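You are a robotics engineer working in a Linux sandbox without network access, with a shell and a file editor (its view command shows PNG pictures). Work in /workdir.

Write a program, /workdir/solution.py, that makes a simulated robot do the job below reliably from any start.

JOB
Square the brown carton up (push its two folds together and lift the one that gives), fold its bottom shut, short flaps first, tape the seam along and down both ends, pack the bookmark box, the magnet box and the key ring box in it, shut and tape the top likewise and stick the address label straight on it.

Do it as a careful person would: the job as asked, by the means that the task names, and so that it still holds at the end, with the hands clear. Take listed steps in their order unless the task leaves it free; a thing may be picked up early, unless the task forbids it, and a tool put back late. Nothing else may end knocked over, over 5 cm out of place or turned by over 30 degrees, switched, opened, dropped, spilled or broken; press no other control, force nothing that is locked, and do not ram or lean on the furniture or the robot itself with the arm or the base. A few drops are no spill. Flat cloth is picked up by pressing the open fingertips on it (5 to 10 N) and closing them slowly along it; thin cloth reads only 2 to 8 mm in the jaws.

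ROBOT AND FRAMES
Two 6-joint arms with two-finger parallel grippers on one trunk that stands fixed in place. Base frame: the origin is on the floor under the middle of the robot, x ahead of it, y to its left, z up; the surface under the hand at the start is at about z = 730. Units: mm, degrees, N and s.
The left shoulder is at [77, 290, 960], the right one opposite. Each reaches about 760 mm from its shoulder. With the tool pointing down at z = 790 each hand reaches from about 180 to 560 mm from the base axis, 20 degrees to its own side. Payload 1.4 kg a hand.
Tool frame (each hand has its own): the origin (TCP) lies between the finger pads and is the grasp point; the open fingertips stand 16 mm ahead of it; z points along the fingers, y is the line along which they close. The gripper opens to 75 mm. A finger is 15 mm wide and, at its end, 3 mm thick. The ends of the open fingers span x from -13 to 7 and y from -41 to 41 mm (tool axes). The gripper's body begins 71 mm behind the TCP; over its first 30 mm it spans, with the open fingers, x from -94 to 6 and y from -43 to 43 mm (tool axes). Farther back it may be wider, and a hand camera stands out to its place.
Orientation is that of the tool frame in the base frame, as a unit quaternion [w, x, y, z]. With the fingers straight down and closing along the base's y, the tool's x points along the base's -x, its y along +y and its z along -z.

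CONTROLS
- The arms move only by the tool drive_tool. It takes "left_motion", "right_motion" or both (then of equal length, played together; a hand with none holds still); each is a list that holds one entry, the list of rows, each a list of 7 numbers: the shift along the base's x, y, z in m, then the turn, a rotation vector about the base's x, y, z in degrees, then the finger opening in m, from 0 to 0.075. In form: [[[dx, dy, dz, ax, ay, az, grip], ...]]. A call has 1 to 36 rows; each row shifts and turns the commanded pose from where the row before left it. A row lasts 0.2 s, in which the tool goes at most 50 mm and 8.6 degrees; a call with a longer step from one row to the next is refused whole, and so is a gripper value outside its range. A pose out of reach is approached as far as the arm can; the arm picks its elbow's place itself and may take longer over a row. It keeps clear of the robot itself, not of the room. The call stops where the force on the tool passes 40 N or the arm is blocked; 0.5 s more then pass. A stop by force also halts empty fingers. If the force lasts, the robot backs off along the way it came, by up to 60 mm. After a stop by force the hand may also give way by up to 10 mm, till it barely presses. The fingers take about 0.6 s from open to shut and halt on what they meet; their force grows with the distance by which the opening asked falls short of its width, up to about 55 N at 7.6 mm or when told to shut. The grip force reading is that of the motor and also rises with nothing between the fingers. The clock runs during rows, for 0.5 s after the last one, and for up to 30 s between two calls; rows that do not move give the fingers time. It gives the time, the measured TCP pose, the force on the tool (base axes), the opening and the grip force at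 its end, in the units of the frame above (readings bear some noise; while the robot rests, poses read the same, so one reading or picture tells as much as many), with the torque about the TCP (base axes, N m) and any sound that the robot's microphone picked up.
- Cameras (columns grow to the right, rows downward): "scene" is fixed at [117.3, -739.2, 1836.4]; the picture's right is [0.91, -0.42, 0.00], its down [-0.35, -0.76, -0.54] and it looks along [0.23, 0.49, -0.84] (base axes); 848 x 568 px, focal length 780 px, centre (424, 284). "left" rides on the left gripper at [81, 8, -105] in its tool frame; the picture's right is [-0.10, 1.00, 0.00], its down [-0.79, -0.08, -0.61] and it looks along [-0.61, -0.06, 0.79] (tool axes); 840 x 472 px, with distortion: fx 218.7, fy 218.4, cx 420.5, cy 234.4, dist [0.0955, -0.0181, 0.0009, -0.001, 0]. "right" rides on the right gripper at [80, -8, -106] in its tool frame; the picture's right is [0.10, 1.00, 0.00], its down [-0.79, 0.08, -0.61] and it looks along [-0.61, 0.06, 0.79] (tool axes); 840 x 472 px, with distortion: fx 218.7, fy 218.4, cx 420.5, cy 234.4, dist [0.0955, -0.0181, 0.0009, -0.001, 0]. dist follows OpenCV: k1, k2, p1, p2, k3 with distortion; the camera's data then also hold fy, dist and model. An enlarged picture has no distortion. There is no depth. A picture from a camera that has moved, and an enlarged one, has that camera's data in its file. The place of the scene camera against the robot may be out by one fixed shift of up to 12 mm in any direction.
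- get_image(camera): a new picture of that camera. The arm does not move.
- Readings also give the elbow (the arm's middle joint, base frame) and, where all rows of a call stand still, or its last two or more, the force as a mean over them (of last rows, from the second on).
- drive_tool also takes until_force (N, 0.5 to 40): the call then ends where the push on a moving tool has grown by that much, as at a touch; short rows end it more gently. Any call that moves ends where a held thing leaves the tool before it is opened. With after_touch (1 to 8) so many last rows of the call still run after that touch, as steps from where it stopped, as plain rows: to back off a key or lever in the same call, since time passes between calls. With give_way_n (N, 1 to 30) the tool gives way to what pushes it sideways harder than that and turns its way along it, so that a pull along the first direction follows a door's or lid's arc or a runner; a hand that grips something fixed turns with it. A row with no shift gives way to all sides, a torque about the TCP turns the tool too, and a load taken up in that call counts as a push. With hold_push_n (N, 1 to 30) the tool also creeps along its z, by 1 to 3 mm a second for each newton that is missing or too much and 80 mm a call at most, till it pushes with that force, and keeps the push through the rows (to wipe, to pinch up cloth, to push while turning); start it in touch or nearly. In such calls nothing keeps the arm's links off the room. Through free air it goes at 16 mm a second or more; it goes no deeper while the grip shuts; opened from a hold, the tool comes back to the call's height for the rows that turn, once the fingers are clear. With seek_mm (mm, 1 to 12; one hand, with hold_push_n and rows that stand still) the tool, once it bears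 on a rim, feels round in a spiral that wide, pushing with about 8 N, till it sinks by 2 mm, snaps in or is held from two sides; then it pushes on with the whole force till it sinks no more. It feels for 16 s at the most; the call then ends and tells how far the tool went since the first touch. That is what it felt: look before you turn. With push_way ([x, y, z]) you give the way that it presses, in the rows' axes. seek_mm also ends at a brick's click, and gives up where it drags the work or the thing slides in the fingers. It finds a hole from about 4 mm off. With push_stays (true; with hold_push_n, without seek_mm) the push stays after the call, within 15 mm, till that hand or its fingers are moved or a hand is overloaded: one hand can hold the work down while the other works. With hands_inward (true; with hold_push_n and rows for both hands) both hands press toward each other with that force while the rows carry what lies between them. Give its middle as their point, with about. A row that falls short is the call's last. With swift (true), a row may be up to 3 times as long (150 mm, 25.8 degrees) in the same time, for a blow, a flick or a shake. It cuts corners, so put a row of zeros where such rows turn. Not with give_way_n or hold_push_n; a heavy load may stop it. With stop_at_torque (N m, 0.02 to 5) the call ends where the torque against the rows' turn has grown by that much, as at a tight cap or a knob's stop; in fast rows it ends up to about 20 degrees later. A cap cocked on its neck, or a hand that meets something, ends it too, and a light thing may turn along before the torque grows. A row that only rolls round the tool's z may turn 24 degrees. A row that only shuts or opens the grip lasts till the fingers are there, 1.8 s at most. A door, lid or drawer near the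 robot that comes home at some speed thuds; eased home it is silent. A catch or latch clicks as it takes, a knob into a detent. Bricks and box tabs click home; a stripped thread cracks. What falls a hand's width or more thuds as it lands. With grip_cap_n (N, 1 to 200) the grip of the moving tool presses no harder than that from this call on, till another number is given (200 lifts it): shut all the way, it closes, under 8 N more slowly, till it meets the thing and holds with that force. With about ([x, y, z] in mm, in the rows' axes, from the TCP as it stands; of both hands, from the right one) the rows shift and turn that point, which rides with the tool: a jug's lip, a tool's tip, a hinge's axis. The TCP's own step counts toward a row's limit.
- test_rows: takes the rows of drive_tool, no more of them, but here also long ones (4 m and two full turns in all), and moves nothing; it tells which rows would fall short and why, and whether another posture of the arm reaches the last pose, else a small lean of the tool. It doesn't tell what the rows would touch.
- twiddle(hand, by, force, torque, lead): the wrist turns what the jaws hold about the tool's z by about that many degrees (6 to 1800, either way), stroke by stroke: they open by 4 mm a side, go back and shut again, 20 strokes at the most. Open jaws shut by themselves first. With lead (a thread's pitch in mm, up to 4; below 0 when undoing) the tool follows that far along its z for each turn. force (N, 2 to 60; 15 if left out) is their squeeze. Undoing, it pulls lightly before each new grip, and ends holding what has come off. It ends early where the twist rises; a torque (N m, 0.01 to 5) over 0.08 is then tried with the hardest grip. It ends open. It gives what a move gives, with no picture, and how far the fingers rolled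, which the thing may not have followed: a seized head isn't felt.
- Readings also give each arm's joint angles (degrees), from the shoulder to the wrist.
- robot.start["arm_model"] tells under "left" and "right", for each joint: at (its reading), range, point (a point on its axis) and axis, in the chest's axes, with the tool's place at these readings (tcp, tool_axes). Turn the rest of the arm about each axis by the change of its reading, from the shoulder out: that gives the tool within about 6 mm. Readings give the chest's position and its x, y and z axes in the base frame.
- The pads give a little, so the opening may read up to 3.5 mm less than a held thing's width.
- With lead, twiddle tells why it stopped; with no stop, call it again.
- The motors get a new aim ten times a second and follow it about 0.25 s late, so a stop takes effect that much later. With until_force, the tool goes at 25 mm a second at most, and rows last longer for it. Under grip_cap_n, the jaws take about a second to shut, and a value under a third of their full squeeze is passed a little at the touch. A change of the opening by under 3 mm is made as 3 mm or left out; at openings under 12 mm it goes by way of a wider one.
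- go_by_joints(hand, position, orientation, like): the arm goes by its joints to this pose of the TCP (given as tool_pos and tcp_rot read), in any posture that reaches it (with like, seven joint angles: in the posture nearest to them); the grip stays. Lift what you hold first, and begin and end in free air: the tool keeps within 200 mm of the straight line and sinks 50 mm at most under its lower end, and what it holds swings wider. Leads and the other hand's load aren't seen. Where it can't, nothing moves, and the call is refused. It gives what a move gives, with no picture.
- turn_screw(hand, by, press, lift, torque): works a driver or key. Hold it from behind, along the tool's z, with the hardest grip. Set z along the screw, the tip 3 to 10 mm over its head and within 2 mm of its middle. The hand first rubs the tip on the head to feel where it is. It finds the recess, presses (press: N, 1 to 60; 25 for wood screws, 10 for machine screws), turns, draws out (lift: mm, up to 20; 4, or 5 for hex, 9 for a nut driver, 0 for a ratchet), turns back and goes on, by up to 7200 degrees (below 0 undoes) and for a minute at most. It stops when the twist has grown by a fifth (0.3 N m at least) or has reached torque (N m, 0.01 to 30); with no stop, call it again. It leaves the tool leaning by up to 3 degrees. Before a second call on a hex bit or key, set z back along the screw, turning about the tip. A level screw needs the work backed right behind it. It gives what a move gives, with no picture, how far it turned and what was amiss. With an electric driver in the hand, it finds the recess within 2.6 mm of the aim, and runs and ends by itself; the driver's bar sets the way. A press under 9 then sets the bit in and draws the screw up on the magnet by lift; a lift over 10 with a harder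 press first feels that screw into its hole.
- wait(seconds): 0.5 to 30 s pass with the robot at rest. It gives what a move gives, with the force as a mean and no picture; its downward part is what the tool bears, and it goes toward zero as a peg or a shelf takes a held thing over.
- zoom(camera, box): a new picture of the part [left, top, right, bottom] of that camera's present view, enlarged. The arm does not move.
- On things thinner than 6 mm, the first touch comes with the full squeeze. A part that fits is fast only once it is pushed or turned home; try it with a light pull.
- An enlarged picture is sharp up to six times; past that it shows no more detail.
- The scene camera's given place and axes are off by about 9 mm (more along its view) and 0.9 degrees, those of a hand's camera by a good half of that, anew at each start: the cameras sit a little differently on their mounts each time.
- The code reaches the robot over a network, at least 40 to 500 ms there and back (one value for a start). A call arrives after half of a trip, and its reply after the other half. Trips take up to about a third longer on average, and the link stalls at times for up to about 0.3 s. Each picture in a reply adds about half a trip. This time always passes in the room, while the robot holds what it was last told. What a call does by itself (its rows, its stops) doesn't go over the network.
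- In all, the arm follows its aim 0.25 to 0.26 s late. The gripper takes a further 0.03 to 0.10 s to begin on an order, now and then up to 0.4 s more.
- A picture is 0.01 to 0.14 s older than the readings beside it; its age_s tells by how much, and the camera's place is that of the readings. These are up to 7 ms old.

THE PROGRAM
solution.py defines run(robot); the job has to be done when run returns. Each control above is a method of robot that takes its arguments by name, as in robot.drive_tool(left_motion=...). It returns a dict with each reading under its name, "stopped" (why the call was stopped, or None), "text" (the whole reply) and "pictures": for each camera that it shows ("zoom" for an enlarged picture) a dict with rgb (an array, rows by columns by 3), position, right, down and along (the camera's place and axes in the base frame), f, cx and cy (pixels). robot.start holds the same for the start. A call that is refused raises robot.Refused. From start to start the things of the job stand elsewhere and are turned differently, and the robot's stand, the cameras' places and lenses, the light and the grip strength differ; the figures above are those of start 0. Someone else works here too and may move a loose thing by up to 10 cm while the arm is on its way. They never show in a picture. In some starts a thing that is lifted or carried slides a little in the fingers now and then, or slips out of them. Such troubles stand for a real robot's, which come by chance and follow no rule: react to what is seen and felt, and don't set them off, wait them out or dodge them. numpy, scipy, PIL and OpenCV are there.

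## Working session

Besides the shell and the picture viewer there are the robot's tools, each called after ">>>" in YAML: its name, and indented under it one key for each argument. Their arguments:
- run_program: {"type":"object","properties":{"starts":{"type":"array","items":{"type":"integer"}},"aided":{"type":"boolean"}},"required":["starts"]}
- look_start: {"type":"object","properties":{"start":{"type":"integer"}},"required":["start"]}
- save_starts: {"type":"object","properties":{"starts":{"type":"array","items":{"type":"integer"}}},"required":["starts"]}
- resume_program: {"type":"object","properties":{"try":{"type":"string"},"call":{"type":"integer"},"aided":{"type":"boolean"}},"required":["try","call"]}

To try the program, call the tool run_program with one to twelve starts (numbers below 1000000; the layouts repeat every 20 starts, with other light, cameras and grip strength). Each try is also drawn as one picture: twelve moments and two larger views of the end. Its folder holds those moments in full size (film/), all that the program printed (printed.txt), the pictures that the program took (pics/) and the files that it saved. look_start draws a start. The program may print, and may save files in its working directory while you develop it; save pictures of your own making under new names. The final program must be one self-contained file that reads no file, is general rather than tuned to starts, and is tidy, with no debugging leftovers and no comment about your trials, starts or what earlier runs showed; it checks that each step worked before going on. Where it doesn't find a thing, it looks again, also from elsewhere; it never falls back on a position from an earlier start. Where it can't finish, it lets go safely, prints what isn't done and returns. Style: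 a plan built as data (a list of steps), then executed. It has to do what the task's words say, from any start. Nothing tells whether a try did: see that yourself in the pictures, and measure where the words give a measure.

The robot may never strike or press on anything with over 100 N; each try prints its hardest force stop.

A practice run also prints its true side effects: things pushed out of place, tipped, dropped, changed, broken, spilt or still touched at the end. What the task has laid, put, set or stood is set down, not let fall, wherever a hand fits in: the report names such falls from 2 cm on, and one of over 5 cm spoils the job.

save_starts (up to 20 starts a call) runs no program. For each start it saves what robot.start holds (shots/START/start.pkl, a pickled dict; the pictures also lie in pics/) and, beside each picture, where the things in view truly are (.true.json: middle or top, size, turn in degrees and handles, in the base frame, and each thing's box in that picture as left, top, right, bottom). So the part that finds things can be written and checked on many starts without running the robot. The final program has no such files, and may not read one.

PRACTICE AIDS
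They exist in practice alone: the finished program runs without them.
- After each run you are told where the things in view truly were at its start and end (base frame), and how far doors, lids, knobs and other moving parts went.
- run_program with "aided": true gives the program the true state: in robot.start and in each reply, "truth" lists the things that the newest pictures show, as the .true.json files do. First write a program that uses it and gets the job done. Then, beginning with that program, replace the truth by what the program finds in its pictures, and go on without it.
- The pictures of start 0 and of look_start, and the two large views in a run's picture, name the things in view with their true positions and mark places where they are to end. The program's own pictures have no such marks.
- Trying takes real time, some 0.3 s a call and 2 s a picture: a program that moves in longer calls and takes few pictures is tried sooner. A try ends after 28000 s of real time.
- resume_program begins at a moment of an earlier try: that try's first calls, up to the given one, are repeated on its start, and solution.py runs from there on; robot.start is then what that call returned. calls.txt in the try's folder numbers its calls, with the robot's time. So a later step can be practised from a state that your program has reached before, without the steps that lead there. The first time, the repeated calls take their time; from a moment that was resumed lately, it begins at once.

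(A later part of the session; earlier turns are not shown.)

```bash
cd /workdir/dev; cat ../fin/b_rig.py
```

```text
# ---------------------------------------------------------------- the arms

NO_PUSH = vec(0, 0, 0)
FINGER = np.array([[x, 1.5 + (16 - z) * 0.13, z, 1.5 + (16 - z) * 0.13] for z in (14, 7, -2, -13, -27, -44, -63)
                   for x in np.linspace(4, -11 - (16 - z) * 0.9, 3 + (16 - z) // 20)])
GRIPPER = np.array([[x, y, -86, 17] for x in (-80, -56, -32, -8) for y in (-29, 0, 29)]
                   + [[-2, y, -68, 12] for y in (-24, 0, 24)]
                   + [[-44, 0, -122, 34], [0, 0, -118, 14], [30, 0, -118, 14], [58, 0, -116, 14]], float)
TOOL_BALLS, ARM_BALLS = 2 * len(FINGER) + len(GRIPPER) + 1, 16
ARMS_APART = 20  # what the robot itself wants between its arms, beyond their bulk
SLIGHT = (7, 3)  # by so many mm and degrees a row may fall short
REACH_PER_DEGREE = vec(9, 9, 6, 4.5, 3.2, 2.2)
PLATE_FRONT, PLATE_Z = 161, (796, 860)  # the plate on which the arms stand
ROBOT_BODY = [spanning((-160, -420, PLATE_Z[0]), (PLATE_FRONT, 420, PLATE_Z[1])), spanning((-80, -45, 850), (10, 45, 1900)),
              spanning((-140, -150, 0), (95, 150, 800)), *(spanning((10, y - 50, 850), (112, y + 50, 980)) for y in (300, -300))]
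OWN_BODY = stacked(ROBOT_BODY)


@dataclass(frozen=True)
class Aim:
    """Where a hand is to be, and with what force it is to push there at a point of the tool."""
    tcp: np.ndarray
    rotation: np.ndarray
    grip: float
    push: np.ndarray = field(default_factory=NO_PUSH.copy)
    at: np.ndarray = field(default_factory=TIP.copy)

    @property
    def point(self):
        return self.tcp + self.rotation @ self.at

    def moved(self, shift):
        return replace(self, tcp=self.tcp + shift, push=NO_PUSH)

    def up(self, height):
        return self.moved(height * UP)

    def back(self, length):
        return self.moved(-length * self.rotation[:, 2])

    def gripping(self, grip):
        return replace(self, grip=grip)

    def pushing(self, force):
        return replace(self, push=np.asarray(force, float))

    def toward(self, other, share):
        def mix(a, b):
            return a + (b - a) * share
        rotation = spin(turn_of(other.rotation @ self.rotation.T) * share) @ self.rotation
        return Aim(mix(self.tcp, other.tcp), rotation, other.grip, mix(self.push, other.push), mix(self.at, other.at))


def tip_at(point, rotation, grip=0.0, at=TIP):
    return Aim(point - rotation @ at, rotation, grip, at=at)


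def balls(hand, links, grip, cargo=None):
    """The bulk of an arm, as rows of x, y, z and radius."""
    finger = FINGER + (0, grip / 2, 0, 0)
    tool = [finger, finger * (1, -1, 1, 1), GRIPPER, [[84, 8 * SIDE[hand], -110, 22]]]
    tool = np.vstack(tool if cargo is None else tool + [cargo.bulk])
    tool[:, :3] = tool[:, :3] @ links.rotation.T + links.tcp
    _, shoulder, elbow, forearm_end, wrist, _ = links.points
    along, motor = links.frames[2][:, 0], links.frames[3][:, 2]
    arm = [(*wrist, 35), (*(wrist + 60 * motor), 40), (*((wrist + forearm_end) / 2 + 20 * motor), 32), (*elbow, 58)]
    arm += [(*(forearm_end - d * along), 38 if d in (0, 240) else 34) for d in range(0, 241, 40)]
    arm += [(*(shoulder + (elbow - shoulder) * share), 42) for share in (0, 0.2, 0.4, 0.6, 0.8)]
    return np.vstack([tool, arm])


def apart(a, b):
    return (cdist(a[:, :3], b[:, :3]) - a[:, 3:] - b[:, 3]).min()


class Arm:
    """One arm: its model, what it was last told, and what it holds."""

    def __init__(self, hand, start):
        picture = start["pictures"][hand]
        self.hand, self.reading = hand, start
        tcp, rotation = self.sent = self.read_pose()
        facing = axes(np.array(picture["along"]), np.array(picture["right"]))
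        self.model = ArmModel(hand, rotation.T @ (picture["position"] - tcp), rotation.T @ facing)
        self.trim = np.zeros(6)
        self.cargo = None  # what it holds, in the tool frame
        self.aim = Aim(tcp, rotation, 75.0)
        self.aim = self.here()

    def read(self, name):
        return self.reading[f"{self.hand}_{name}"]

    def read_pose(self):
        w, x, y, z = self.read("tcp_rot")
        return vec(*self.read("tool_pos")), Rotation.from_quat([x, y, z, w]).as_matrix()

    def read_joints(self):
        return vec(*self.read("joint angles"))[[0, 1, 3, 4, 5, 6]]

    def loaded_joints(self):
        """The joints as read, less what the links bend under the load and the push."""
        q = self.read_joints()
        return q - self.model.flex * self.torques(q, self.aim)

    def joints(self):
        q = self.loaded_joints()
        return q + self.model.error(q)

    def pose(self, q=None):
        return self.model.links(self.joints() if q is None else q)[3:]

    def here(self):
        """The aim that asks for nothing but the present pose."""
        return Aim(*self.pose(), self.aim.grip, at=self.aim.at)

    def gap(self):
        return self.read("finger_gap")

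    def bulk(self, q=None, grip=None):
        links = self.model.links(self.joints() if q is None else q)
        return balls(self.hand, links, self.gap() if grip is None else grip, self.cargo)

    def room(self, q, grip, own, solids, give=0.0):
        """The distance of the arm's bulk from the solids, and from the robot's body as the robot reckons it from the command."""
        least = (gaps(own[:-5, :3], solids) - own[:-5, 3]).min()
        if not np.any(give) and (gaps(own[:-5, :3], OWN_BODY) - own[:-5, 3]).min() > 50:
            return least
        read = balls(self.hand, chain(self.hand, q - self.model.error(q) + give), grip)[:-5]
        return min(least, (gaps(read[:, :3], OWN_BODY) - read[:, 3]).min() - 2)

    def solve(self, aim):
        """True joint angles for an aim, and how many degrees they stay off the limits."""
        q, margin = self.model.inverse(aim.tcp, aim.rotation)
        if q is None:
            return None, margin
        q_read = q - self.model.offsets
        return q, min((q_read - LIMITS[:, 0]).min(), (LIMITS[:, 1] - q_read).min(), q[2] - 18)

    def torques(self, q, aim):
        """What the joints have to bear for the load and the push."""
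        links = self.model.links(q)
        torque = joint_torques(links, aim.point, aim.push)
        if self.cargo is not None:
            torque += joint_torques(links, self.cargo.carried(aim).at(*self.cargo.balance), self.cargo.weight * UP)
        return torque

    def give(self, q, aim):
        """How far joints and links give under the load and the push."""
        return self.torques(q, aim) * (np.degrees(1 / STIFFNESS) + self.model.flex)

    def command(self, aim):
        """The pose to ask for, so that the hand truly gets to the aim."""
        q, margin = self.solve(aim)
        if margin < -4:
            raise Trouble(f"the {self.hand} hand can't reach {aim.tcp.round()}")
        return forward(self.hand, q - self.model.error(q) + self.trim + self.give(q, aim))

    def correct(self, share, blocked=NO_PUSH):
        """Trims the command by a share of what the hand is off, except along a blocked direction."""
        aim = self.aim.moved(blocked * np.dot(self.here().point - self.aim.point, blocked))
        wanted = self.solve(aim)[0]
        if wanted is not None:
            self.trim = self.trim + share * (wanted - self.joints())


class Rig:
    """Moves the arms in true coordinates, round the things that stand in the room."""

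    def __init__(self, robot):
        self.robot = robot
        self.arms = {hand: Arm(hand, robot.start) for hand in HANDS}
        self.things = {}
        self.heard = []
        self.random = np.random.default_rng(0)

    def __getitem__(self, hand):
        return self.arms[hand]

    def solids(self, *without, extra=()):
        standing = [b for name, thing in self.things.items() if name not in without for b in thing.blocks()]
        return stacked(ROBOT_BODY + standing + list(extra))

    def take_reading(self, reply):
        for arm in self.arms.values():
            arm.reading = {name: value for name, value in reply.items() if name.startswith(arm.hand + "_")}
        self.heard += re.findall(r"[a-z]+", " ".join(re.findall(r"heard: (.*)", reply["text"])))

    # -- straight moves

    def send(self, tracks, **options):
        """Plays equally long lists of aims. Gives the reason for a stop, if any."""
        poses = {hand: [self[hand].sent] + [self[hand].command(aim) for aim in track] for hand, track in tracks.items()}
        count = len(next(iter(tracks.values())))
        plan = []
        for i in range(count):
            ends = {hand: (Aim(*poses[hand][i], 0), Aim(*poses[hand][i + 1], tracks[hand][i].grip)) for hand in tracks}
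            parts = max(rows_between(a, b, 49, 8.5) for a, b in ends.values())
            plan += [(i, {hand: a.toward(b, (k + 1) / parts) for hand, (a, b) in ends.items()}) for k in range(parts)]
        for first in range(0, len(plan), 36):
            batch = plan[first:first + 36]
            lines = {hand: [Aim(*self[hand].sent, 0)] + [row[hand] for _, row in batch] for hand in tracks}
            motions = {f"{hand}_motion": [[row_of(a, b) for a, b in zip(line, line[1:])]]
                       for hand, line in lines.items()}
            reply = self.robot.drive_tool(**motions, **options)
            self.take_reading(reply)
            stop = reply["stopped"] or next((line for line in reply["text"].splitlines() if "out of reach" in line), None)
            shortfalls = np.array(re.findall(r"short by ([0-9.]+) mm and ([0-9.]+) degrees", reply["text"]), float)
            slight = not reply["stopped"] and len(shortfalls) and (shortfalls <= SLIGHT).all()
            for hand, line in lines.items():
                self.book(self[hand], line, tracks[hand][batch[-1][0]], stop if not slight or f"{hand} hand" in stop else None)
                self[hand].aim = tracks[hand][batch[-1][0]] if slight else self[hand].aim
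            if stop and not slight:
                for hand in set(HANDS) - set(tracks):
                    self[hand].sent = self[hand].read_pose()
                return stop
        return None

    def brace(self, hand):
        """A stop slackens the idle hand too: this takes its push or its load up again."""
        if any(self[hand].aim.push) or self[hand].cargo is not None:
            self.send({hand: [self[hand].aim]})

    @staticmethod
    def book(arm, line, aim, stop):
        """Notes where a call has left the commanded pose."""
        if not stop:
            arm.sent, arm.aim = (line[-1].tcp, line[-1].rotation), aim
            return
        arm.sent = arm.read_pose()
        if "on the row's line" in stop:
            spots = [a.toward(b, share) for a, b in zip(line, line[1:]) for share in np.linspace(0, 1, 11)]
            nearest = min(spots, key=lambda spot: norm(spot.tcp - arm.sent[0]))
            arm.sent = nearest.tcp, nearest.rotation
        short = re.match(rf"{arm.hand} hand out of reach.*\(row (\d+):.* short by ([0-9.]+) mm", stop)
        if short and norm(arm.sent[0] - line[int(short[1])].tcp) > float(short[2]) + 6:  # it leans on something
            last, before = line[int(short[1])], line[int(short[1]) - 1]
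            reached = last.toward(before, min(1, float(short[2]) / max(norm(last.tcp - before.tcp), 1)))
            arm.sent = reached.tcp, reached.rotation
        arm.aim = aim
        arm.aim = arm.here()

    def move(self, *steps, speed=25, turn=7, touch=None, loose=False, **options):
        """Goes straight through the steps, each a dict of aims by hand; speed and turn are per row.

        With touch (N) it ends at a touch and tells whether there was one. With loose, it goes on
        when something that lay between the fingers leaves them.
        """
        latest = {hand: self[hand].aim for step in steps for hand in step}
        tracks = {hand: [] for hand in latest}
        for step in steps:
            goal = {**latest, **step}
            count = max(rows_between(latest[hand], goal[hand], speed, turn) for hand in goal)
            for hand in goal:
                tracks[hand] += [latest[hand].toward(goal[hand], (i + 1) / count) for i in range(count)]
            latest = goal
        if touch:
            options["until_force"] = touch
        stop, idle = self.send(tracks, **options), set(HANDS) - set(tracks)
        while stop and loose and "left the tool" in stop:
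            for hand in idle:
                self.brace(hand)
            done = int(np.argmin(sum(cdist([self[hand].aim.tcp], [aim.tcp for aim in track])[0]
                                     for hand, track in tracks.items())))
            done = min(done + 1, len(next(iter(tracks.values()))) - 1)
            tracks = {hand: track[done:] for hand, track in tracks.items()}
            stop = self.send(tracks, **options)
        if stop and not (touch and "as much as was asked" in stop):
            raise Trouble(stop.split(";")[0])
        for hand in idle if stop else ():
            self.brace(hand)
        return bool(stop)

    def grip(self, hands, opening, force=200):
        """Opens or shuts the fingers where they are."""
        step = {hand: self[hand].aim.gripping(opening) for hand in hands}
        self.move(step, loose=True, grip_cap_n=force)

    def settle(self, *hands):
        """Makes up for friction in the joints, until the hands are at their aims."""
        for _ in range(2):
            off = [hand for hand in hands if rows_between(self[hand].here(), self[hand].aim, 1.2, 0.7) > 1]
            if not off:
                return
            for hand in off:
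                self[hand].correct(0.85)
            self.move({hand: self[hand].aim for hand in off})

    def feel_down(self, hand, depth, force=4):
        """Lowers the hand to a touch and gives the aim there."""
        if not self.move({hand: self[hand].aim.up(-depth)}, speed=4, touch=force):
            raise Trouble(f"the {hand} hand found nothing under it")
        return self[hand].aim

    # -- moves through free air

    def clearance(self, hand, q, grip, solids, other):
        own = self[hand].bulk(q, grip)
        return min(self[hand].room(q, grip, own, solids), apart(own, other) - ARMS_APART)

    def ease(self, moments, without=(), floor=-math.inf):
        """The least margin over some moments, in mm to anything; a degree to a joint's limit counts as 3.

        A moment is a dict of aims by hand. Under "at" it may have a thing that the fingertips work on:
        to that and to the table, the fingers may come the nearer the nearer their tips are. Under
        "cargo" it may have what the hands hold, by hand.
        """
        least, solved = math.inf, []
        for moment in moments:
            joints = {}
            for hand in moment.keys() & HANDS:
                joints[hand], margin = self[hand].solve(moment[hand])
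                least = min(least, 3 * margin if margin > 0 else margin - 200)
                if least <= floor or joints[hand] is None:
                    return least
            solved.append((moment, joints))
        solids, table = self.solids("table", *without), self.things["table"].blocks()
        for moment, joints in solved:
            worked, bulks = stacked(table + (moment["at"].blocks() if "at" in moment else [])), []
            for hand, q in joints.items():
                aim = moment[hand]
                own = balls(hand, self[hand].model.links(q), aim.grip, moment.get("cargo", {}).get(hand))
                depth = np.linalg.norm(((own[:, :3] - aim.tcp) @ aim.rotation - TIP)[:, ::2], axis=1)
                depth[TOOL_BALLS:len(own) - ARM_BALLS] = 0
                close = (gaps(own[:, :3], worked).min(0) - own[:, 3]) * np.maximum(1, 90 / np.maximum(depth, 1))
                give = self[hand].give(q, aim) if any(aim.push) else 0.0
                least = min(least, close[depth > 26].min(), self[hand].room(q, aim.grip, own, solids, give))
                bulks.append(own)
            if len(bulks) > 1:
                least = min(least, apart(*bulks))
            if least <= floor:
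                break
        return least

    def route(self, hand, goal, solids, other, distance, room=28.0):
        """Joint angles of a way that keeps clear of everything and ends at that distance from the other arm, or None."""
        arm = self[hand]
        low, high = LIMITS.T + arm.model.offsets + [[1], [-1]]
        first, (last, margin) = np.clip(arm.joints(), low, high), arm.solve(goal)
        grip = max(goal.grip, arm.gap())
        if margin < -1 or apart(arm.bulk(last, grip), other) < distance:
            return None
        ends = [(q, self.clearance(hand, q, grip, solids, other) - 3) for q in (first, last)]

        def free(a, b):
            count = math.ceil(span(a, b) / 18)
            for i in self.random.permutation(count):
                q = a + (b - a) * (i + 1) / count
                needed = min(room, *(least + 0.08 * span(q, end) for end, least in ends))
                if self.clearance(hand, q, grip, solids, other) < needed:
                    return False
            return True

        def sample(spread):
            q = first + (last - first) * self.random.random() + spread * (self.random.normal(size=6) * 20 - (0, 12, 0, 0, 0, 0))
            return np.clip(q, np.maximum(low, (-95, -60, 25, -88, 2, -118)), np.minimum(high, (100, 90, 165, 88, 178, 118)))

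        return connect(first, last, free, sample)

    def travel(self, goals, without=(), speed=42):
        """Takes the hands to their goals through free air, one after the other."""
        solids = self.solids(*without)
        for order in itertools.permutations(goals):
            bulks, routes = {hand: self[hand].bulk() for hand in HANDS}, {}
            for hand in order:
                routes[hand] = self.route(hand, goals[hand], solids, bulks[OTHER[hand]], 0 if hand == order[-1] else 45)
                if routes[hand] is None:
                    break
                bulks[hand] = self[hand].bulk(routes[hand][-1], goals[hand].grip)
            else:
                for hand, route in routes.items():
                    self.follow(hand, route, goals[hand], speed)
                return
        raise Blocked(f"no free way for the {' and '.join(goals)} hand")

    def follow(self, hand, route, goal, speed):
        arm, track = self[hand], []
        for a, b in zip(route, route[1:]):
            spots = [Aim(*arm.pose(a + (b - a) * share), goal.grip) for share in np.linspace(0, 1, 9)]
            count = math.ceil(sum(max(norm(u.tcp - v.tcp) / speed, norm(turn_of(u.rotation @ v.rotation.T)) * 5.4 / speed)
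                                  for u, v in zip(spots, spots[1:])) + 1e-6)
            track += [Aim(*arm.pose(a + (b - a) * (i + 1) / count), goal.grip) for i in range(count)]
            track.append(track[-1])
        track[-1] = goal
        arm.trim = np.zeros(6)
        shutting = len(track) // 2 * (goal.grip < arm.gap() - 25)  # the robot checks a call with the fingers as they are
        for part in filter(None, (track[:shutting], track[shutting:])):
            stop = self.send({hand: part})
            if stop:
                raise (Blocked if "the other arm" in stop else Trouble)(stop.split(";")[0])
        if arm.cargo is None and rows_between(Aim(*arm.sent, 0), Aim(*arm.read_pose(), 0), 3, 1.5) > 1:
            arm.sent = arm.read_pose()
            self.move({hand: goal})


def rows_between(a, b, speed, turn):
    angle = norm(turn_of(b.rotation @ a.rotation.T))
    return max(1, math.ceil(max(norm(b.tcp - a.tcp) / speed, angle / turn) - 1e-6))


def row_of(a, b):
    return [*((b.tcp - a.tcp) / 1000).tolist(), *turn_of(b.rotation @ a.rotation.T).tolist(), float(b.grip) / 1000]


def span(a, b):
    """Roughly how far an arm sweeps between two sets of joint angles (mm)."""
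    return norm((a - b) * REACH_PER_DEGREE)


def connect(first, last, free, sample, tries=500):
    """Grows a tree of free moves from each end until they meet, then cuts the corners."""
    if free(first, last):
        return [first, last]
    trees = [[first]], [[last]]

    def nearest(tree, q):
        return min(tree, key=lambda branch: span(branch[-1], q))

    for attempt in range(tries):
        side, q = attempt % 2, sample(min(2.0, 0.4 + attempt / 100))
        branch = nearest(trees[side], q)
        q = branch[-1] + (q - branch[-1]) * min(1, (120 if attempt % 4 > 1 else 400) / max(span(q, branch[-1]), 1))
        if not free(branch[-1], q):
            continue
        trees[side].append(branch + [q])
        rest = nearest(trees[1 - side], q)
        if free(q, rest[-1]):
            way = branch + [q] + rest[::-1]
            way, short, i = way[::-1] if side else way, [first], 0
            while i < len(way) - 1:
                i = next(j for j in range(len(way) - 1, i, -1) if j == i + 1 or free(way[i], way[j]))
                short.append(way[i])
            return short
    return None
```

```bash
cd /workdir/dev; cat ../fin/g_clear.py; sed -n '175,300p' ../fin/h_open.py
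```

```text
# ---------------------------------------------------------------- picking things up and making room

WORK_EDGE = 85  # the carton is worked on to the right of this y
GUN_EDGE = -520  # the tape gun waits to the right of this y
GRASP_HEIGHT = 22
LEAN_LIFT = 0.6  # mm per degree, which keeps the lower finger off the table
Grasp = namedtuple("Grasp", "tilt offset flip lean rise", defaults=(0,))
Grasp.__doc__ = """How a box is taken across its width: the tool's tilt and place along it, its heading, its
lean across it, and how much higher than usual it stays."""
BOX_GRASPS = [Grasp(*values, lean) for lean in (0, 12, -12) for values in nearest_first(both_ways(10, 4), (0, 15, -15), (0, 180))]


def box_aim(box, grasp):
    """The open hand round a box."""
    height = box.floor + GRASP_HEIGHT - 0.1 * abs(grasp.tilt) + LEAN_LIFT * abs(grasp.lean) + grasp.rise
    rotation = box.rotation @ rx(grasp.lean) @ leaning(grasp.flip, grasp.tilt)
    return Aim(at_height(box.at(grasp.offset, 0, 0), height), rotation, min(75.0, box.size[1] + 18 + 0.5 * abs(grasp.lean)))


def grasp_ease(job, hand, name, box, grasp, floor):
    aim = box_aim(box, grasp)
    least = job.rig.ease([{hand: aim}, {hand: aim.up(60)}], [name], floor)
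    if box.floor < TABLE_Z + 15:
        tips = np.array([aim.point + aim.rotation @ (x, y * (aim.grip / 2 + 3), 0) for x in (-15, 3) for y in (1, -1)])
        least = min(least, gaps(tips, stacked([job.things["table"].desk()])).min())
    return least


def pick_box(job, hand, name, grasp):
    rig = job.rig
    job.approach(name, {hand: box_aim(job.things[name], grasp).up(60).gripping(75.0)})
    box = job.things[name]
    aim = box_aim(box, grasp)
    rig.move({hand: aim.up(38)})
    rig.settle(hand)
    if rig.move({hand: aim}, speed=5, touch=7):
        rig.move({hand: aim.up(60)})
        job.find(name, hand)
        raise Trouble(f"the fingers met something beside the {name}")
    rig.settle(hand)
    rig.grip([hand], 0.0, 14)
    if not -7 < rig[hand].gap() - box.size[1] < 3 + 0.5 * abs(grasp.lean):
        rig.grip([hand], aim.grip)
        rig.move({hand: aim.up(60)})
        raise Trouble(f"the {name} is not between the fingers")
    job.take(hand, name, box_aim(box, grasp._replace(lean=0)).up(LEAN_LIFT * abs(grasp.lean)), box.size[1] - 2)
    rig.move({hand: rig[hand].aim.up(55)}, speed=12)


def set_down(job, hand, target):
    """Lowers what the hand holds onto the target's place and lets go of it."""
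    rig, arm = job.rig, job.rig[hand]
    aim = arm.cargo.aim_for(target)
    rig.move({hand: aim.up(14)}, speed=12)
    arm.correct(0.85, UP)
    rig.move({hand: aim.up(6)}, speed=4)
    rig.move({hand: aim}, speed=3, grip_cap_n=14)
    opening = min(75.0, job.loads[hand].gap + (38 if isinstance(target, Gun) else 20))
    job.leave(hand, target)
    rig.grip([hand], opening)
    rig.move({hand: arm.aim.up(75)}, loose=True)


def put_back(job, hand):
    """Sets the hand's load down where it was taken from."""
    origin = job.loads[hand].origin
    job.rig.travel({hand: job.rig[hand].cargo.aim_for(origin).up(60)}, speed=30)
    set_down(job, hand, origin)


def move_box(job, hand, name, target, grasp):
    rig = job.rig
    job.park(OTHER[hand])
    pick_box(job, hand, name, grasp)
    there = box_aim(target, grasp._replace(lean=0))
    rig.travel({hand: there.up(55).gripping(0.0)}, speed=30)
    set_down(job, hand, target)
    rig.grip([hand], 75.0)
    if not job.glance(name, [hand]):
        job.find(name, hand)


def best_move(job, hand, name, targets, enough=12):
    """The first of the targets that a box can be moved to with ease: the target and grasp, and the margin."""
    grasps = ((grasp, grasp_ease(job, hand, name, job.things[name], grasp, 2)) for grasp in BOX_GRASPS)
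    grasps = list(itertools.islice(((grasp, margin) for grasp, margin in grasps if margin > 2), 30))

    def score(option, floor):
        target, (grasp, margin) = option
        return margin if margin <= floor else min(margin, grasp_ease(job, hand, name, target, grasp._replace(lean=0), floor))

    option, margin = best(itertools.product(targets, grasps), score, min(enough, max([0] + [m for _, m in grasps])))
    return option and (option[0], option[1][0]), margin


def box_places(job, name):
    """Free places for a box left of the work, the most out of the way first."""
    box, table = job.things[name], job.things["table"]
    solids, places = job.rig.solids("table", name), []
    for x, y, yaw in itertools.product(range(30, 400, 15), range(-220, 170, 12), (0, 90, 30, -30)):
        place = box.laid(table, table.at(x, y, 0), yaw)
        local = (place.outline - table.centre) @ table.rotation
        if place.floor > TABLE_Z + 15:
            safe = local[:, 0].max() < 205 and x < 165 and local[:, 1].min() > 5 and y > 45
        else:
            safe = table.overhang(place.outline) < 12 and gaps(place.outline, stacked([table.desk()])).min() > 12
        jaws = np.array([place.at(k, side * (box.size[1] / 2 + 14), 0) for k in (-15, 15) for side in (1, -1)])
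        if (safe and place.outline[:, 1].min() > WORK_EDGE + 15 and place.centre[0] > 215
                and gaps(place.outline, solids).min() > 19 and gaps(jaws, solids).min() > 10):
            places.append((max(-y, y / 2 + 60) + 0.15 * x + 0.2 * abs(yaw), place))
    places = [place for _, place in sorted(places, key=lambda entry: entry[0])][:120]
    return [place.placed(place.centre, place.yaw + flip) for place in places for flip in (0, 180)]


def staging(job, names):
    """Moves that get these boxes out of the way one after the other, or None."""
    before, moves = dict(job.things), []
    for name in names:
        move, margin = best_move(job, LEFT, name, box_places(job, name))
        if margin < 2:
            break
        moves.append((name, *move))
        job.things[name] = move[0]
    job.things.update(before)
    return moves if len(moves) == len(names) else None


def clearing(job):
    """The fewest moves that make room for the carton."""
    in_the_way = {name for name in BOXES if job.things[name].outline[:, 1].min() < WORK_EDGE}
    for order in (order for count in range(4) for order in itertools.permutations(BOXES, count)):
        moves = staging(job, order) if in_the_way <= set(order) else None
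        if moves is not None:
            return moves
    raise Trouble("there is no room to set the boxes aside")


def clear_boxes(job):
    """Sets the boxes that lie in the way of the carton aside, to the left."""
    for name, target, grasp in clearing(job):
        move_box(job, LEFT, name, target, grasp)


# -- the tape gun

def gun_aim(gun, along, tool):
    return Aim(gun.at(along, -17, 0), gun.rotation @ tool, 60.0)


def carrying_grasp(gun, along=-60, tilt=10):
    return gun_aim(gun, along, leaning(0, tilt))


def working_grasp(gun, tilt=18):
    return gun_aim(gun, -38, leaning(0, tilt, 180))


def gun_moments(aim):
    return [{RIGHT: aim}, {RIGHT: aim.up(90)}]


def pick_gun(job, grasp):
    rig = job.rig
    job.approach(GUN, {RIGHT: grasp(job.things[GUN]).up(90).gripping(75.0)})
    aim = grasp(job.things[GUN])
    rig.move({RIGHT: aim.up(45)})
    rig.settle(RIGHT)
    if rig.move({RIGHT: aim}, speed=5, touch=7):
        rig.move({RIGHT: aim.up(90)})
        raise Trouble("the fingers met something beside the tape gun's handle")
    rig.settle(RIGHT)
    rig.grip([RIGHT], 0.0)
    if not 17 < rig[RIGHT].gap() < 26:
        rig.grip([RIGHT], aim.grip)
        rig.move({RIGHT: aim.up(90)})
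        raise Trouble("the tape gun's handle is not between the fingers")
    job.take(RIGHT, GUN, rig[RIGHT].here(), rig[RIGHT].gap())


def shift_gun(job, target):
    """Carries the gun, just off the table, to another place."""
    rig, gun = job.rig, job.things[GUN]
    grasp = choose(itertools.product((-60, -85, -110), (0, 10, 20, 30, 38, -10)), lambda grasp, floor: rig.ease(
        [moment for place in (gun, target) for moment in gun_moments(carrying_grasp(place, *grasp))], [GUN], floor),
        "move the tape gun", enough=12)
    pick_gun(job, lambda place: carrying_grasp(place, *grasp))
    cargo, lifted = rig[RIGHT].cargo, rig[RIGHT].aim.up(18)
    job.gun_home = job.gun_home or job.loads[RIGHT].origin
    rig.move({RIGHT: lifted}, {RIGHT: cargo.aim_for(target).up(18)}, speed=10, turn=4)
    set_down(job, RIGHT, target)
    job.find(GUN, RIGHT)
    if displacement(job.things[GUN], target) > 25:
        raise Trouble("the tape gun is not where it was to be set down")


def ready_gun(job):
    """Lays the gun out of the carton's way, turned so that it can be taken for taping, unless it lies so."""
    job.find(GUN, RIGHT)
    gun = job.things[GUN]

    def score(place, floor):
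        moments = gun_moments(carrying_grasp(place)) + gun_moments(working_grasp(place))
        return min(job.rig.ease(moments, [GUN], floor), job.space(place, GUN, overhang=70),
                   GUN_EDGE + 25 - place.outline[:, 1].max())

    if job.gun_home is None or score(gun, 0) <= 0:
        spots = itertools.product(range(280, 480, 20), range(-700, -520, 20), (35, 45, 55))
        places = sorted((gun.placed(vec(x, y, 0), yaw) for x, y, yaw in spots), key=lambda place: displacement(gun, place))
        shift_gun(job, choose(places, score, "lay the tape gun ready"))


def return_gun(job):
    job.find(GUN, RIGHT)
    shift_gun(job, job.things[GUN].placed(job.gun_home.centre, job.gun_home.yaw))
    raise Trouble("the carton's folds are not caught between the hands")


def push_folds(job):
    """Pushes the two folds together, lifting the right one, and bends the carton past square."""
    rig = job.rig
    stop_tilt, tilt = (best_tilt(job, partial(moments, job.carton))[0] for moments in (stop_moments, push_moments))
    job.approach(CARTON, {LEFT: fold_stop(job.carton, stop_tilt).up(70),
                          RIGHT: fold_push(job.carton, tilt, 0, (0, -25, 75))}, ["shear"])
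    carton = job.carton = job.carton.sheared(2) if job.carton.shear < 9 else job.carton
    fold, across = partial(fold_push, carton, tilt), rz(carton.yaw)[:, 1]
    rig.move({LEFT: fold_stop(carton, stop_tilt).up(15)})
    rig.settle(LEFT)
    stop = rig.feel_down(LEFT, 30).moved(-11 * across).up(0.5)
    rig.move({LEFT: rig[LEFT].aim.up(4)}, {LEFT: stop.up(3)}, {LEFT: stop}, speed=4)
    shift = catch_folds(job, stop, fold)
    way = [{LEFT: stop.moved(20 * across).up(8), RIGHT: fold(carton.shear, (0, -25, 0))}, {LEFT: stop, RIGHT: fold(carton.shear + 3, shift)}]
    for shear in np.linspace(carton.shear + 10, 88, 8):
        push = fold_pressure(job, shear)
        way.append({LEFT: stop.pushing(-push - 3 * UP), RIGHT: fold(shear, shift).pushing(push)})
        rig.move(way[-1], speed=6, loose=True)
        if norm(rig[RIGHT].here().point - rig[RIGHT].aim.point) > 25:
            rig.move(*({LEFT: stop, RIGHT: step[RIGHT].pushing(2 * across)} for step in way[:0:-1]), way[0], speed=12, loose=True)
            job.fold_force += 2
            raise Trouble("the carton's folds do not give")
    rig.move({LEFT: stop, RIGHT: fold(88, shift).pushing(push - 11 * UP)}, speed=5, loose=True)
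    rig.move({LEFT: stop.moved(20 * across).up(5)}, speed=4)
    rig.move(*({LEFT: stop.moved(out * across).up(up)} for out, up in ((35, 15), (35, 100), (130, 170))))
    tight = min(10, job.space(carton.sheared(88), CARTON, overhang=90) - 4)
    for shear, press in ((100, 10), (111, 7), (121, 4), (OVER_SHEAR, 2), (116, 2), (100, 4), (85, 4), (OPEN_SHEAR, 2)):
        if shear < 90 or job.space(carton.sheared(shear), CARTON, overhang=90) > tight:
            rig.move({RIGHT: fold(shear, shift).pushing(across - press * UP)}, speed=8, loose=True)
    rig.move({RIGHT: fold(OPEN_SHEAR - 10, (0, -10, 0))}, {RIGHT: fold(OPEN_SHEAR - 10, (0, -25, 10))}, speed=8, loose=True)
    rig.move({RIGHT: fold(OPEN_SHEAR, (0, -30, 60)), LEFT: rig[LEFT].aim.up(40)}, loose=True)
    job.carton = carton.sheared(OPEN_SHEAR)


def square_up(job):
    if job.carton.shear < 40:
        lay_ready(job)
        push_folds(job)
    job.find(CARTON, LEFT, ["shear"], {"shear": 30, "x": 28, "y": 42, "yaw": 12})
    if job.carton.shear < 40:
        raise Trouble("the carton has not opened")


# -- raising it by its upper flap

RAISING = ((0, 0, 0), (10, 0, 2), (20, 0, 5), (30, 0, 10), (45, 0, 22), (60, 0.2, 30), (75, 0.6, 30), (90, 1, 20))


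def standing_places(job, shear):
    """Free places for the carton to be raised to, from where both hands can take it."""
    upright = Carton(vec(0, 0, 0), np.eye(3), shear).resting()
    for x, y in nearest_first(both_ways(20, 5), both_ways(30, 3)):
        place = upright.placed(vec(380 + x, -90 + y, 0), 35 - 0.8 * max(shear - 68, 0))
        if carton_ease(job, [over_shorts(place), short_pinch(place)], [place], 15) > 15:
            yield place
    raise Trouble("there is no room to stand the carton")


def raising(carton, stand, along, skew, dip, side):
    """The places of a carton that is raised onto its far end, each with the aim of the hand on its upper flap."""
    start = carton.on_flap("far", 0, 48, along)
    pin = (start - carton.centre) @ carton.rotation
    end, way = stand.at(*pin), []
    for tilt, share, lift in RAISING:
        turn = rz(carton.yaw + wrap(stand.yaw - carton.yaw, -60 * (side < 0)) * share)
        place = replace(carton, rotation=turn @ ry(tilt - 90)).resting()
        point = at_height(start + (end - start) * tilt / 90, place.at(*pin)[2] + lift)
        way.append((replace(place, centre=point - place.rotation @ pin),
                    Aim(point, turn @ ry(max(tilt, dip)) @ sideways(skew, 0, side), 0.0)))
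    return way


def raisings(carton, stand, few=False):
    pinches = itertools.product(*(((20, 35), (30, 60), (-30, -60)) if few else ((20, 28, 35, 45), (30, 60, 0), (-45, -30, -65, -15))))
    return (raising(carton, stand, along, skew, dip, 1) for dip, along, skew in pinches)


def before_flap(aim):
    return aim.back(65).up(10).gripping(62.0)


def off_flap(place, aim):
    turn = rz(place.yaw)
    return Aim(aim.tcp + 37 * UP, turn @ ry(-15) @ turn.T @ aim.rotation, 40.0)


def raising_ease(job, way, floor, hand=LEFT):
    (lying, first), last = way[0], way[-1]
    moments = [{hand: before_flap(first)}, {hand: first.gripping(50.0), "at": lying}, {hand: off_flap(*last)}]
    return carton_ease(job, moments + [{hand: aim} for _, aim in way[1:]], [place for place, _ in way[3::2]], floor)


def raise_carton(job, hand, ways):
    """Stands the lying carton on its far end; ways gives the options for a carton."""
    rig = job.rig

    def chosen():
        return choose(ways(job.carton), lambda way, floor: raising_ease(job, way, floor, hand), "stand the carton up", enough=14)

    job.park(OTHER[hand])
    job.approach(CARTON, {hand: before_flap(chosen()[0][1])}, ["shear", "far"])
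    places, aims = zip(*chosen())
    rig.move({hand: aims[0].back(55).gripping(62.0)})
    rig.settle(hand)
    rig.move({hand: aims[0].gripping(62.0)}, {hand: aims[0].gripping(45.0)}, speed=15)
    rig.grip([hand], 0.0, 7)
    rig.move(*({hand: aim} for aim in aims[1:4]), speed=9)
    rig.move(*({hand: aim} for aim in aims[4:]), speed=15, grip_cap_n=30)
    rig.move({hand: aims[-1].up(-18)}, speed=4)
    job.carton = places[-1].resting()
    rig.grip([hand], 40.0)
    rig.move({hand: off_flap(places[-1], aims[-1])}, loose=True)


def stand_up(job):
    """Stands the carton on its top flaps, so that its bottom is up."""
    if not job.carton.upright:
        stands = list(itertools.islice(standing_places(job, job.carton.shear), 4))
        raise_carton(job, LEFT, lambda carton: (way for stand in stands for way in raisings(carton, stand)))
    job.find(CARTON, RIGHT, SIDES, {"x": 21, "y": 21, "yaw": 12, "shear": 12})
```

```bash
sleep 420; cat /tmp/dA.txt /tmp/dB.txt
```

```text
0 FAIL 3 Trouble("the carton's folds do not give") square_up:2180 push_folds:2164 57c 13p 3s lttgr:22@460,-600,35 mttg:26 otc:20@420,-170,0 stc:73 stc:78
1 FAIL 3 Trouble('there is no room to stand the carton') square_up:2179 lay_ready:2092 standing_places:2198 39c 7p 2s lttgr:41@340,-620,35 mttg:64
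2 FAIL 3 Trouble("the carton's folds do not give") square_up:2180 push_folds:2164 57c 13p 2s lttgr:41@440,-620,35 mttg:41 otc:20@420,-170,0 stc:78 stc:78
3 FAIL 3 Trouble("the carton's folds do not give") square_up:2180 push_folds:2164 70c 15p 15s lttgr:41@340,-620,35 mttg:64 otc:15@380,-230,-8(12s) stc:41 stc:73
4 FAIL 3 Trouble("the carton's folds do not give") square_up:2180 push_folds:2164 61c 11p 3s lttgr:41@340,-660,35 mttg:57
5 FAIL 3 Trouble("the carton's folds do not give") square_up:2180 push_folds:2164 57c 13p 10s lttgr:41@340,-660,35 mttg:62 otc:11@340,-270,-4(8s) stc:59 stc:36
6 FAIL 3 Trouble("the carton's folds do not give") square_up:2180 push_folds:2164 70c 15p 14s lttgr:40@420,-620,35 mttg:40 otc:14@380,-230,-8(10s) stc:35 stc:36
7 FAIL 3 Trouble("the carton's folds do not give") square_up:2180 push_folds:2164 48c 9p 3s lttgr:5@460,-600,35 mttg:20
8 FAIL 3 Trouble("the carton's folds do not give") square_up:2180 push_folds:2164 57c 13p 3s lttgr:5@460,-600,35 mttg:21 otc:20@420,-170,0 stc:58 stc:78
9 FAIL 3 Trouble("the carton's folds do not give") square_up:2180 push_folds:2164 70c 15p 15s lttgr:41@320,-620,35 mttg:64 otc:12@388,-190,12(11s) stc:51 stc:78
10 FAIL 1 Trouble('there is no room to set the boxes aside') clear_boxes:1891 clearing:1886 0c 0p 13s
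11 FAIL 3 Trouble("the carton's folds do not give") square_up:2180 push_folds:2164 57c 13p 3s lttgr:36@420,-620,35 mttg:41 otc:20@428,-170,0 stc:51 stc:78
12 FAIL 3 Trouble("the carton's folds do not give") square_up:2180 push_folds:2164 57c 13p 2s lttgr:36@420,-620,35 mttg:41 otc:20@428,-170,0 stc:59 stc:78
13 FAIL 3 Trouble("the carton's folds do not give") square_up:2180 push_folds:2164 61c 11p 3s lttgr:36@440,-620,35 mttg:36
14 FAIL 3 Trouble("the carton's folds do not give") square_up:2180 push_folds:2164 70c 15p 3s lttgr:26@460,-620,35 mttg:26 otc:20@420,-170,4 stc:59 stc:78
15 FAIL 3 Trouble("the carton's folds do not give") square_up:2180 push_folds:2164 57c 13p 2s lttgr:33@460,-620,35 mttg:41 otc:20@428,-170,0 stc:34 stc:78
16 FAIL 3 Trouble("the carton's folds do not give") square_up:2180 push_folds:2164 70c 15p 4s lttgr:31@440,-620,35 mttg:18 otc:18@412,-190,8 stc:38 stc:78
17 FAIL 3 Trouble("the carton's folds do not give") square_up:2180 push_folds:2164 70c 15p 3s lttgr:36@440,-620,35 mttg:24 otc:20@420,-170,0 stc:59 stc:78
18 FAIL 3 Trouble("the carton's folds do not give") square_up:2180 push_folds:2164 70c 15p 13s lttgr:39@360,-620,35 mttg:64 otc:11@356,-210,4(10s) stc:53 stc:62
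19 FAIL 3 Trouble("the carton's folds do not give") square_up:2180 push_folds:2164 35c 7p 2s lttgr:22@460,-600,35 mttg:29
```

```bash
cd /workdir/dev; python3 - <<'E'
s=open('dry3.py').read()
s=s.replace("""r[h+'_finger_gap']=w[6]*1000
""","""r[h+'_finger_gap']=w[6]*1000
                if AUDIT: s.audit(h,p,R,w[6]*1000)
""",1)
s=s.replace("""    def wait(s,**k)""","""    def audit(s,h,p,R,g):
        arm=s.job.rig[h]; q,m=inverse(h,p,R); f=sys._getframe(); names=[]
        while f: names.append(f.f_code.co_name); f=f.f_back
        where=next(n for n in names if n not in('audit','drive_tool','send','move','grip','settle','follow','travel','brace','feel_down','<genexpr>','park','view_from','find','approach'))
        def note(k,v):
            if v<s.worst.get((s.step,h[0],k),(99,))[0]: s.worst[s.step,h[0],k]=(v,where)
        if m<0: note('lim',m)
        own=arm.bulk(q+arm.model.error(q),g if g or arm.cargo is None else arm.gap())
        rd=balls(h,chain(h,q),g)[:-5]
        v=(gaps(rd[:,:3],OWN_BODY)-rd[:,3]).min()
        if v<2: note('body',v)
        for name,t in s.job.things.items():
            if name in('table',CARTON) or (name==GUN and {'pick_gun','set_down'}&set(names)) or (name==FEEDER and 'take_label' in names) or (name in BOXES and ({'pick_box','set_down','lower_into_carton'}&set(names) or s.step>15)): continue
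            b=t.blocks()
            if not b: continue
            v=(gaps(own[:-5,:3],stacked(b))-own[:-5,3]).min()
            if v<4: note(name.split()[-1 if name not in BOXES else 0],v)
    def wait(s,**k)""",1)
s=s.replace("s.truth={}","s.truth={}; s.worst={}; s.step=0")
s=s.replace("class Mock:","AUDIT=os.environ.get('A')\nclass Mock:")
s=s.replace("mod.catch_folds=","_cmd=Arm.command; Arm.command=lambda a,aim:_cmd(a,aim.pushing(NO_PUSH)); _tq=Arm.loaded_joints; Arm.loaded_joints=lambda a:a.read_joints()-a.model.flex*a.torques(a.read_joints(),a.aim.pushing(NO_PUSH))\nmod.catch_folds=")
s=s.replace("        try: PLAN[k]","        m.step=k\n        try: PLAN[k]")
s=s.replace("flush=True)","*(f'[{k[0]}{k[1]} {k[2]} {v[0]:.0f} {v[1]}]' for k,v in m.worst.items()),flush=True)")
open('dry3.py','w').write(s)
E
cat > D <<'E'
#!/bin/bash
# D FIRST LAST : dry run on all layouts, two at a time
cd /workdir/dev
timeout 570 python3 dry3.py $1 $2 0 2 4 6 8 10 12 14 16 18 > /tmp/dA.txt 2>&1 &
timeout 570 python3 dry3.py $1 $2 1 3 5 7 9 11 13 15 17 19 > /tmp/dB.txt 2>&1
wait; cat /tmp/dA.txt /tmp/dB.txt | sort -n
E
chmod +x D; time A=1 ./D 1 22
```

```text
0 ok 460c 98p 10s
1 FAIL 3 Trouble('there is no room to stand the carton') square_up:2179 lay_ready:2092 standing_places:2198 39c 7p 2s lttgr:41@340,-620,35 mttg:64
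2 ok 470c 102p 11s
3 ok 473c 100p 24s
4 ok 463c 96p 12s [1l feeder -2 pick_box]
5 FAIL 21 Trouble('no room to fetch the label') stick_label:2999 make_way:2977 choose:59 415c 92p 29s lttgr:41@340,-660,35 mttg:62 otc:11@340,-270,-4(8s) stc:59 stc:36 stcu:11 stcu:11 ftsf:24@380,-105,0 ttc:17@380,-120,36 ttco:7@385,-50,84 stcu:20 stcu:20 ftsf:27@380,-105,0 ttc:16@380,-160,36 ftl:2@355,-260,36(5s) [15l feeder -0 move_box] [15r feeder -1 pick_box]
6 ok 474c 100p 23s
7 ok 450c 94p 10s
8 ok 459c 98p 11s
9 ok 482c 104p 25s
10 FAIL 1 Trouble('there is no room to set the boxes aside') clear_boxes:1891 clearing:1886 0c 0p 13s
11 ok 460c 98p 11s [1l feeder 1 pick_box]
12 ok 459c 98p 11s
13 ok 463c 96p 11s
14 ok 482c 104p 12s [1l feeder -4 pick_box]
15 ok 454c 100p 12s
16 ok 482c 104p 13s [1l feeder 4 pick_box]
17 ok 482c 104p 12s
18 ok 482c 104p 27s
19 FAIL 3 Trouble("the left hand can't reach [611.  79. 885.]") move:503 send:437 <lambda>:53 command:400 43c 7p 3s lttgr:22@460,-600,35 mttg:29
real	2m23.710s
user	4m41.459s
sys	0m0.185s
```

```bash
cd /workdir/dev; sed -n '1,175p' ../fin/h_open.py
```

```text
# ---------------------------------------------------------------- opening the flat carton and standing it up

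FLAT_WIDTH = 380
LOOSE_SHEAR = 14  # from here on, a light push on the folds opens the carton
OVER_SHEAR = 130  # card springs back: so far past square is the carton bent
OPEN_SHEAR = 64  # about where it then comes to rest
DRAG_FORCE = 8


def carton_ease(job, moments, places, floor):
    """The margin of some work on the carton, which meanwhile takes up these places."""
    least = job.rig.ease(moments, [CARTON], floor)
    for place in places:
        if least > floor:
            least = min(least, job.space(place, CARTON, overhang=25))
    return least


def between(a, b, count):
    """Places on the way from one place of a thing to another, which is the last."""
    return [b.placed(a.centre + (b.centre - a.centre) * share, a.yaw + wrap(b.yaw - a.yaw) * share)
            for share in np.arange(1, count + 1) / count]


def swung(shear):
    """How far the lying carton's right fold has come from where it lay flat."""
    c, s = cos_sin(shear)
    return vec(0, 160 * (1 - c), 160 * s)


def best_tilt(job, moments, floor=-math.inf, tilts=(0, 12, 24, 36), enough=20):
    """How far a hand is best tilted forward for some moments on the carton, and the margin."""
    return best(tilts, lambda tilt, low: job.rig.ease(moments(tilt), [CARTON], max(low, floor)), enough)


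def fold_stop(carton, tilt):
    turn = rz(carton.yaw)
    return tip_at(carton.left_fold() + turn @ (-0.4 * tilt, 12, 0), turn @ rx(-35) @ leaning(0, tilt))


def stop_moments(carton, tilt):
    stop = fold_stop(carton, tilt)
    return [{LEFT: aim} for aim in (stop.pushing(rz(carton.yaw) @ (0, -20, 0)), stop.moved((0, 15, 15)), stop.up(70))]


def fold_push(carton, tilt, shear, shift=(0, 0, 0)):
    """The lower fingertip in the crease of the right fold. The upper one catches the fold if it slips."""
    turn = rz(carton.yaw)
    return tip_at(carton.left_fold() + turn @ (swung(shear) + (0, -FLAT_WIDTH, 3.5) + shift),
                  turn @ rx(40) @ leaning(0, tilt), 26.0, TIP - (0, 13, 0))


def push_moments(carton, tilt):
    fold = partial(fold_push, carton, tilt)
    return [{RIGHT: aim} for aim in (fold(0, (0, -14, 2)), fold(14).pushing(rz(carton.yaw) @ (0, 20, 0)), fold(0, (0, -25, 75)),
                                     fold(OVER_SHEAR), fold(OPEN_SHEAR, (0, -30, 60)))]


def opening_ease(job, carton, stand, floor):
    """The margin for opening the carton where it lies, and for raising it from there to where it is to stand."""
    least = min(-2 * job.things["table"].overhang([fold_stop(carton, 0).point]) - 10, job.space(carton, CARTON),
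                job.space(carton.sheared(OPEN_SHEAR), CARTON) - 10, job.space(carton.sheared(112), CARTON) - 10)
    for moments in (stop_moments, push_moments):
        if least > floor:
            least = min(least, best_tilt(job, partial(moments, carton), floor)[1])
    if least > floor:
        ways = raisings(carton.sheared(OPEN_SHEAR), stand, few=True)
        least = min(least, best(ways, lambda way, low: raising_ease(job, way, max(low, floor)), least)[1])
    return least


def drag_tip(carton, hand, depth, tilt, inward):
    point = (carton.at(depth, 80 * SIDE[hand], 52.7) if carton.upright
             else at_height(carton.at(0, 115 * SIDE[hand], depth), TABLE_Z + 7))
    return tip_at(point, leaning(-inward * SIDE[hand], tilt))


def drag(job, target):
    """Slides the flat or the shut carton over the table under two fingertips."""
    rig = job.rig

    def score(hand, touch, floor):
        moments = [{hand: drag_tip(place, hand, *touch).up(up)} for place in (job.carton, target) for up in (5, 50)]
        return rig.ease(moments, [CARTON], floor)

    def tips(place, up=0):
        return {hand: drag_tip(place, hand, *touches[hand]).up(up) for hand in HANDS}

    options = nearest_first(both_ways(45, 2), (15, 0, 30, 40, -12), (10, 45, 80))
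    touches = {hand: choose(options, partial(score, hand), "slide the carton", enough=15) for hand in HANDS}
    job.approach(CARTON, tips(job.carton, 50))
    rig.move(tips(job.carton, 30))
    rig.settle(*HANDS)
    level = {hand: rig.feel_down(hand, 45, 5).point[2] for hand in HANDS}

    def pressed(place):
        return {hand: aim.up(level[hand] - aim.point[2]).pushing(-DRAG_FORCE * UP) for hand, aim in tips(place).items()}

    rig.move(*map(pressed, [job.carton, *(slide_way(job, target) or [target])]), speed=10)
    for _ in range(2):
        for hand in HANDS:
            rig[hand].correct(0.9, UP)
        rig.move(pressed(target))
    for hand in HANDS:
        rig[hand].trim = np.zeros(6)
    job.carton = target if target.upright else target.sheared(FLAT_SHEAR)
    rig.move(tips(target), tips(target, 50))
    if not job.glance(CARTON, HANDS, spans={"x": 21, "y": 21}):
        job.find(CARTON, RIGHT)


def slide_way(job, target):
    """Places on a free way for the carton, or None."""
    tight = min(6, *(job.space(place, CARTON, overhang=90) - 2 for place in (job.carton, target)))
    for back in (0, 25, 50):
        middle = between(job.carton, target, 2)[0].varied("x", -back)
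        way = between(job.carton, middle, 3) + between(middle, target, 3)
        if all(job.space(place, CARTON, overhang=90) > tight for place in way):
            return way
    return None


def lay_ready(job):
    """Slides the flat carton to where both hands can open it, unless it lies there."""
    stand = next(standing_places(job, OPEN_SHEAR))

    def score(place, floor):
        least = opening_ease(job, place, stand, max(floor, -5))
        return least if least <= max(floor, -5) or slide_way(job, place) else -5

    for _ in range(3):
        margin = opening_ease(job, job.carton, stand, -5)
        if margin > (3 if job.carton.shear < LOOSE_SHEAR else -2):
            return
        spots = nearest_first(both_ways(8, 10), both_ways(20, 5), both_ways(4, 3))
        target = choose((job.carton.placed(vec(420 + x, -170 + y, 0), yaw) for x, y, yaw in spots), score,
                        "open the carton", enough=18, least=-2)
        if margin > max(-2, opening_ease(job, target, stand, -5) - 4):
            return
        drag(job, target)


def fold_pressure(job, shear):
    """The push across the carton that keeps it opening: the flatter it is, the more it takes."""
    return rz(job.carton.yaw)[:, 1] * job.fold_force * np.interp(shear, (12, 20, 30, 40, 60, 85), (1, 0.85, 0.65, 0.45, 0.25, 0.12))


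def catch_folds(job, stop, fold):
    """Gets the lying carton between the hands, and gives the right hand's shift from where the fold was seen.

    While the carton is flat, it gives only to a push on the very crease, which may take a few tries to meet.
    """
    rig, shear, across = job.rig, job.carton.shear, rz(job.carton.yaw)[:, 1]
    rig.move({RIGHT: fold(0, (0, -14, 12))})
    rig.settle(RIGHT)
    rise = rig.feel_down(RIGHT, 30).point[2] - TABLE_Z - 1.5
    for _ in range(8):
        rig.move({LEFT: stop, RIGHT: fold(shear, (0, -14, rise))}, speed=5, loose=True)
        rig.settle(RIGHT)
        for stages in (((0, 0.1), (0, 0.3), (2, 0.5)), ((2, 0.7), (3, 1))):
            pushes = [(lift, share * fold_pressure(job, shear)) for lift, share in stages]
            rig.move(*({LEFT: stop.pushing(-push - 3 * UP), RIGHT: fold(shear + lift, (0, 0, rise)).pushing(push)}
                       for lift, push in pushes), speed=3, loose=True)
            slip = sum(SIDE[hand] * (rig[hand].aim.point - rig[hand].here().point) @ across for hand in HANDS)
            if slip > 13:
                break
        else:
            return vec(0, 0, rise)
        if shear > LOOSE_SHEAR and slip < 30:  # the fold lies between the fingers
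            return vec(0, 12, -13)
        rig.move({LEFT: stop, RIGHT: fold(shear, (0, 0, rise))}, speed=3, loose=True)
        rise += -2.5 if slip > 30 else 4
    raise Trouble("the carton's folds are not caught between the hands")
```

```bash
cd /workdir/dev; python3 top.py fail1 fail5 fail10 fail19; cat top.py | head -40
```

```text
"""top views of states"""
from off import *
print=builtins.print
S=0.5
def px(p): return tuple(np.round([(400-p[1])*S,(820-p[0])*S]).astype(int).tolist())
def top(things,title='',extra=(),bulks=()):
    im=np.full((int(760*S),int(1200*S),3),255,'u1')
    for x in range(100,820,100): cv2.line(im,px((x,400)),px((x,-800)),(235,235,235)); cv2.putText(im,str(x),px((x,400)),0,.3,(0,0,0))
    for y in range(-700,400,100): cv2.line(im,px((820,y)),px((60,y)),(235,235,235)); cv2.putText(im,str(y),px((70,y)),0,.3,(0,0,0))
    cv2.line(im,px((161,420)),px((161,-420)),(0,0,0))
    for k,t in list(things.items())+[('x',e) for e in extra]:
        col={'table':(120,120,120),CARTON:(170,90,0),FEEDER:(0,0,0),GUN:(0,150,150),'leaflet':(0,0,255),'x':(255,0,0)}.get(k,(0,160,0))
        for a,b in t.edges(): cv2.line(im,px(t.at(*a)),px(t.at(*b)),col,1,cv2.LINE_AA)
        if k in (FEEDER,'table'):
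            b=t.blocks()[k=='table']; P=[b.centre+b.rotation@(b.half*(i,j,1)) for i,j in((1,1),(1,-1),(-1,-1),(-1,1))]; cv2.polylines(im,[np.array([px(p) for p in P])],True,col)
    for B in bulks:
        for b in B: cv2.circle(im,px(b),max(1,int(b[3]*S)),(200,0,200))
    cv2.putText(im,title,(30,14),0,.5,(0,0,0)); im[-1]=im[:,-1]=0; return im
if __name__=='__main__':
    from dry3 import surveyed
    save(tile([top((surveyed(int(a)) if a.isdigit() else obj(*a.split(':')) if ':' in a else undump(open(f'/tmp/off/{a}.pkl','rb').read())).things,a) for a in sys.argv[1:]],3))
```

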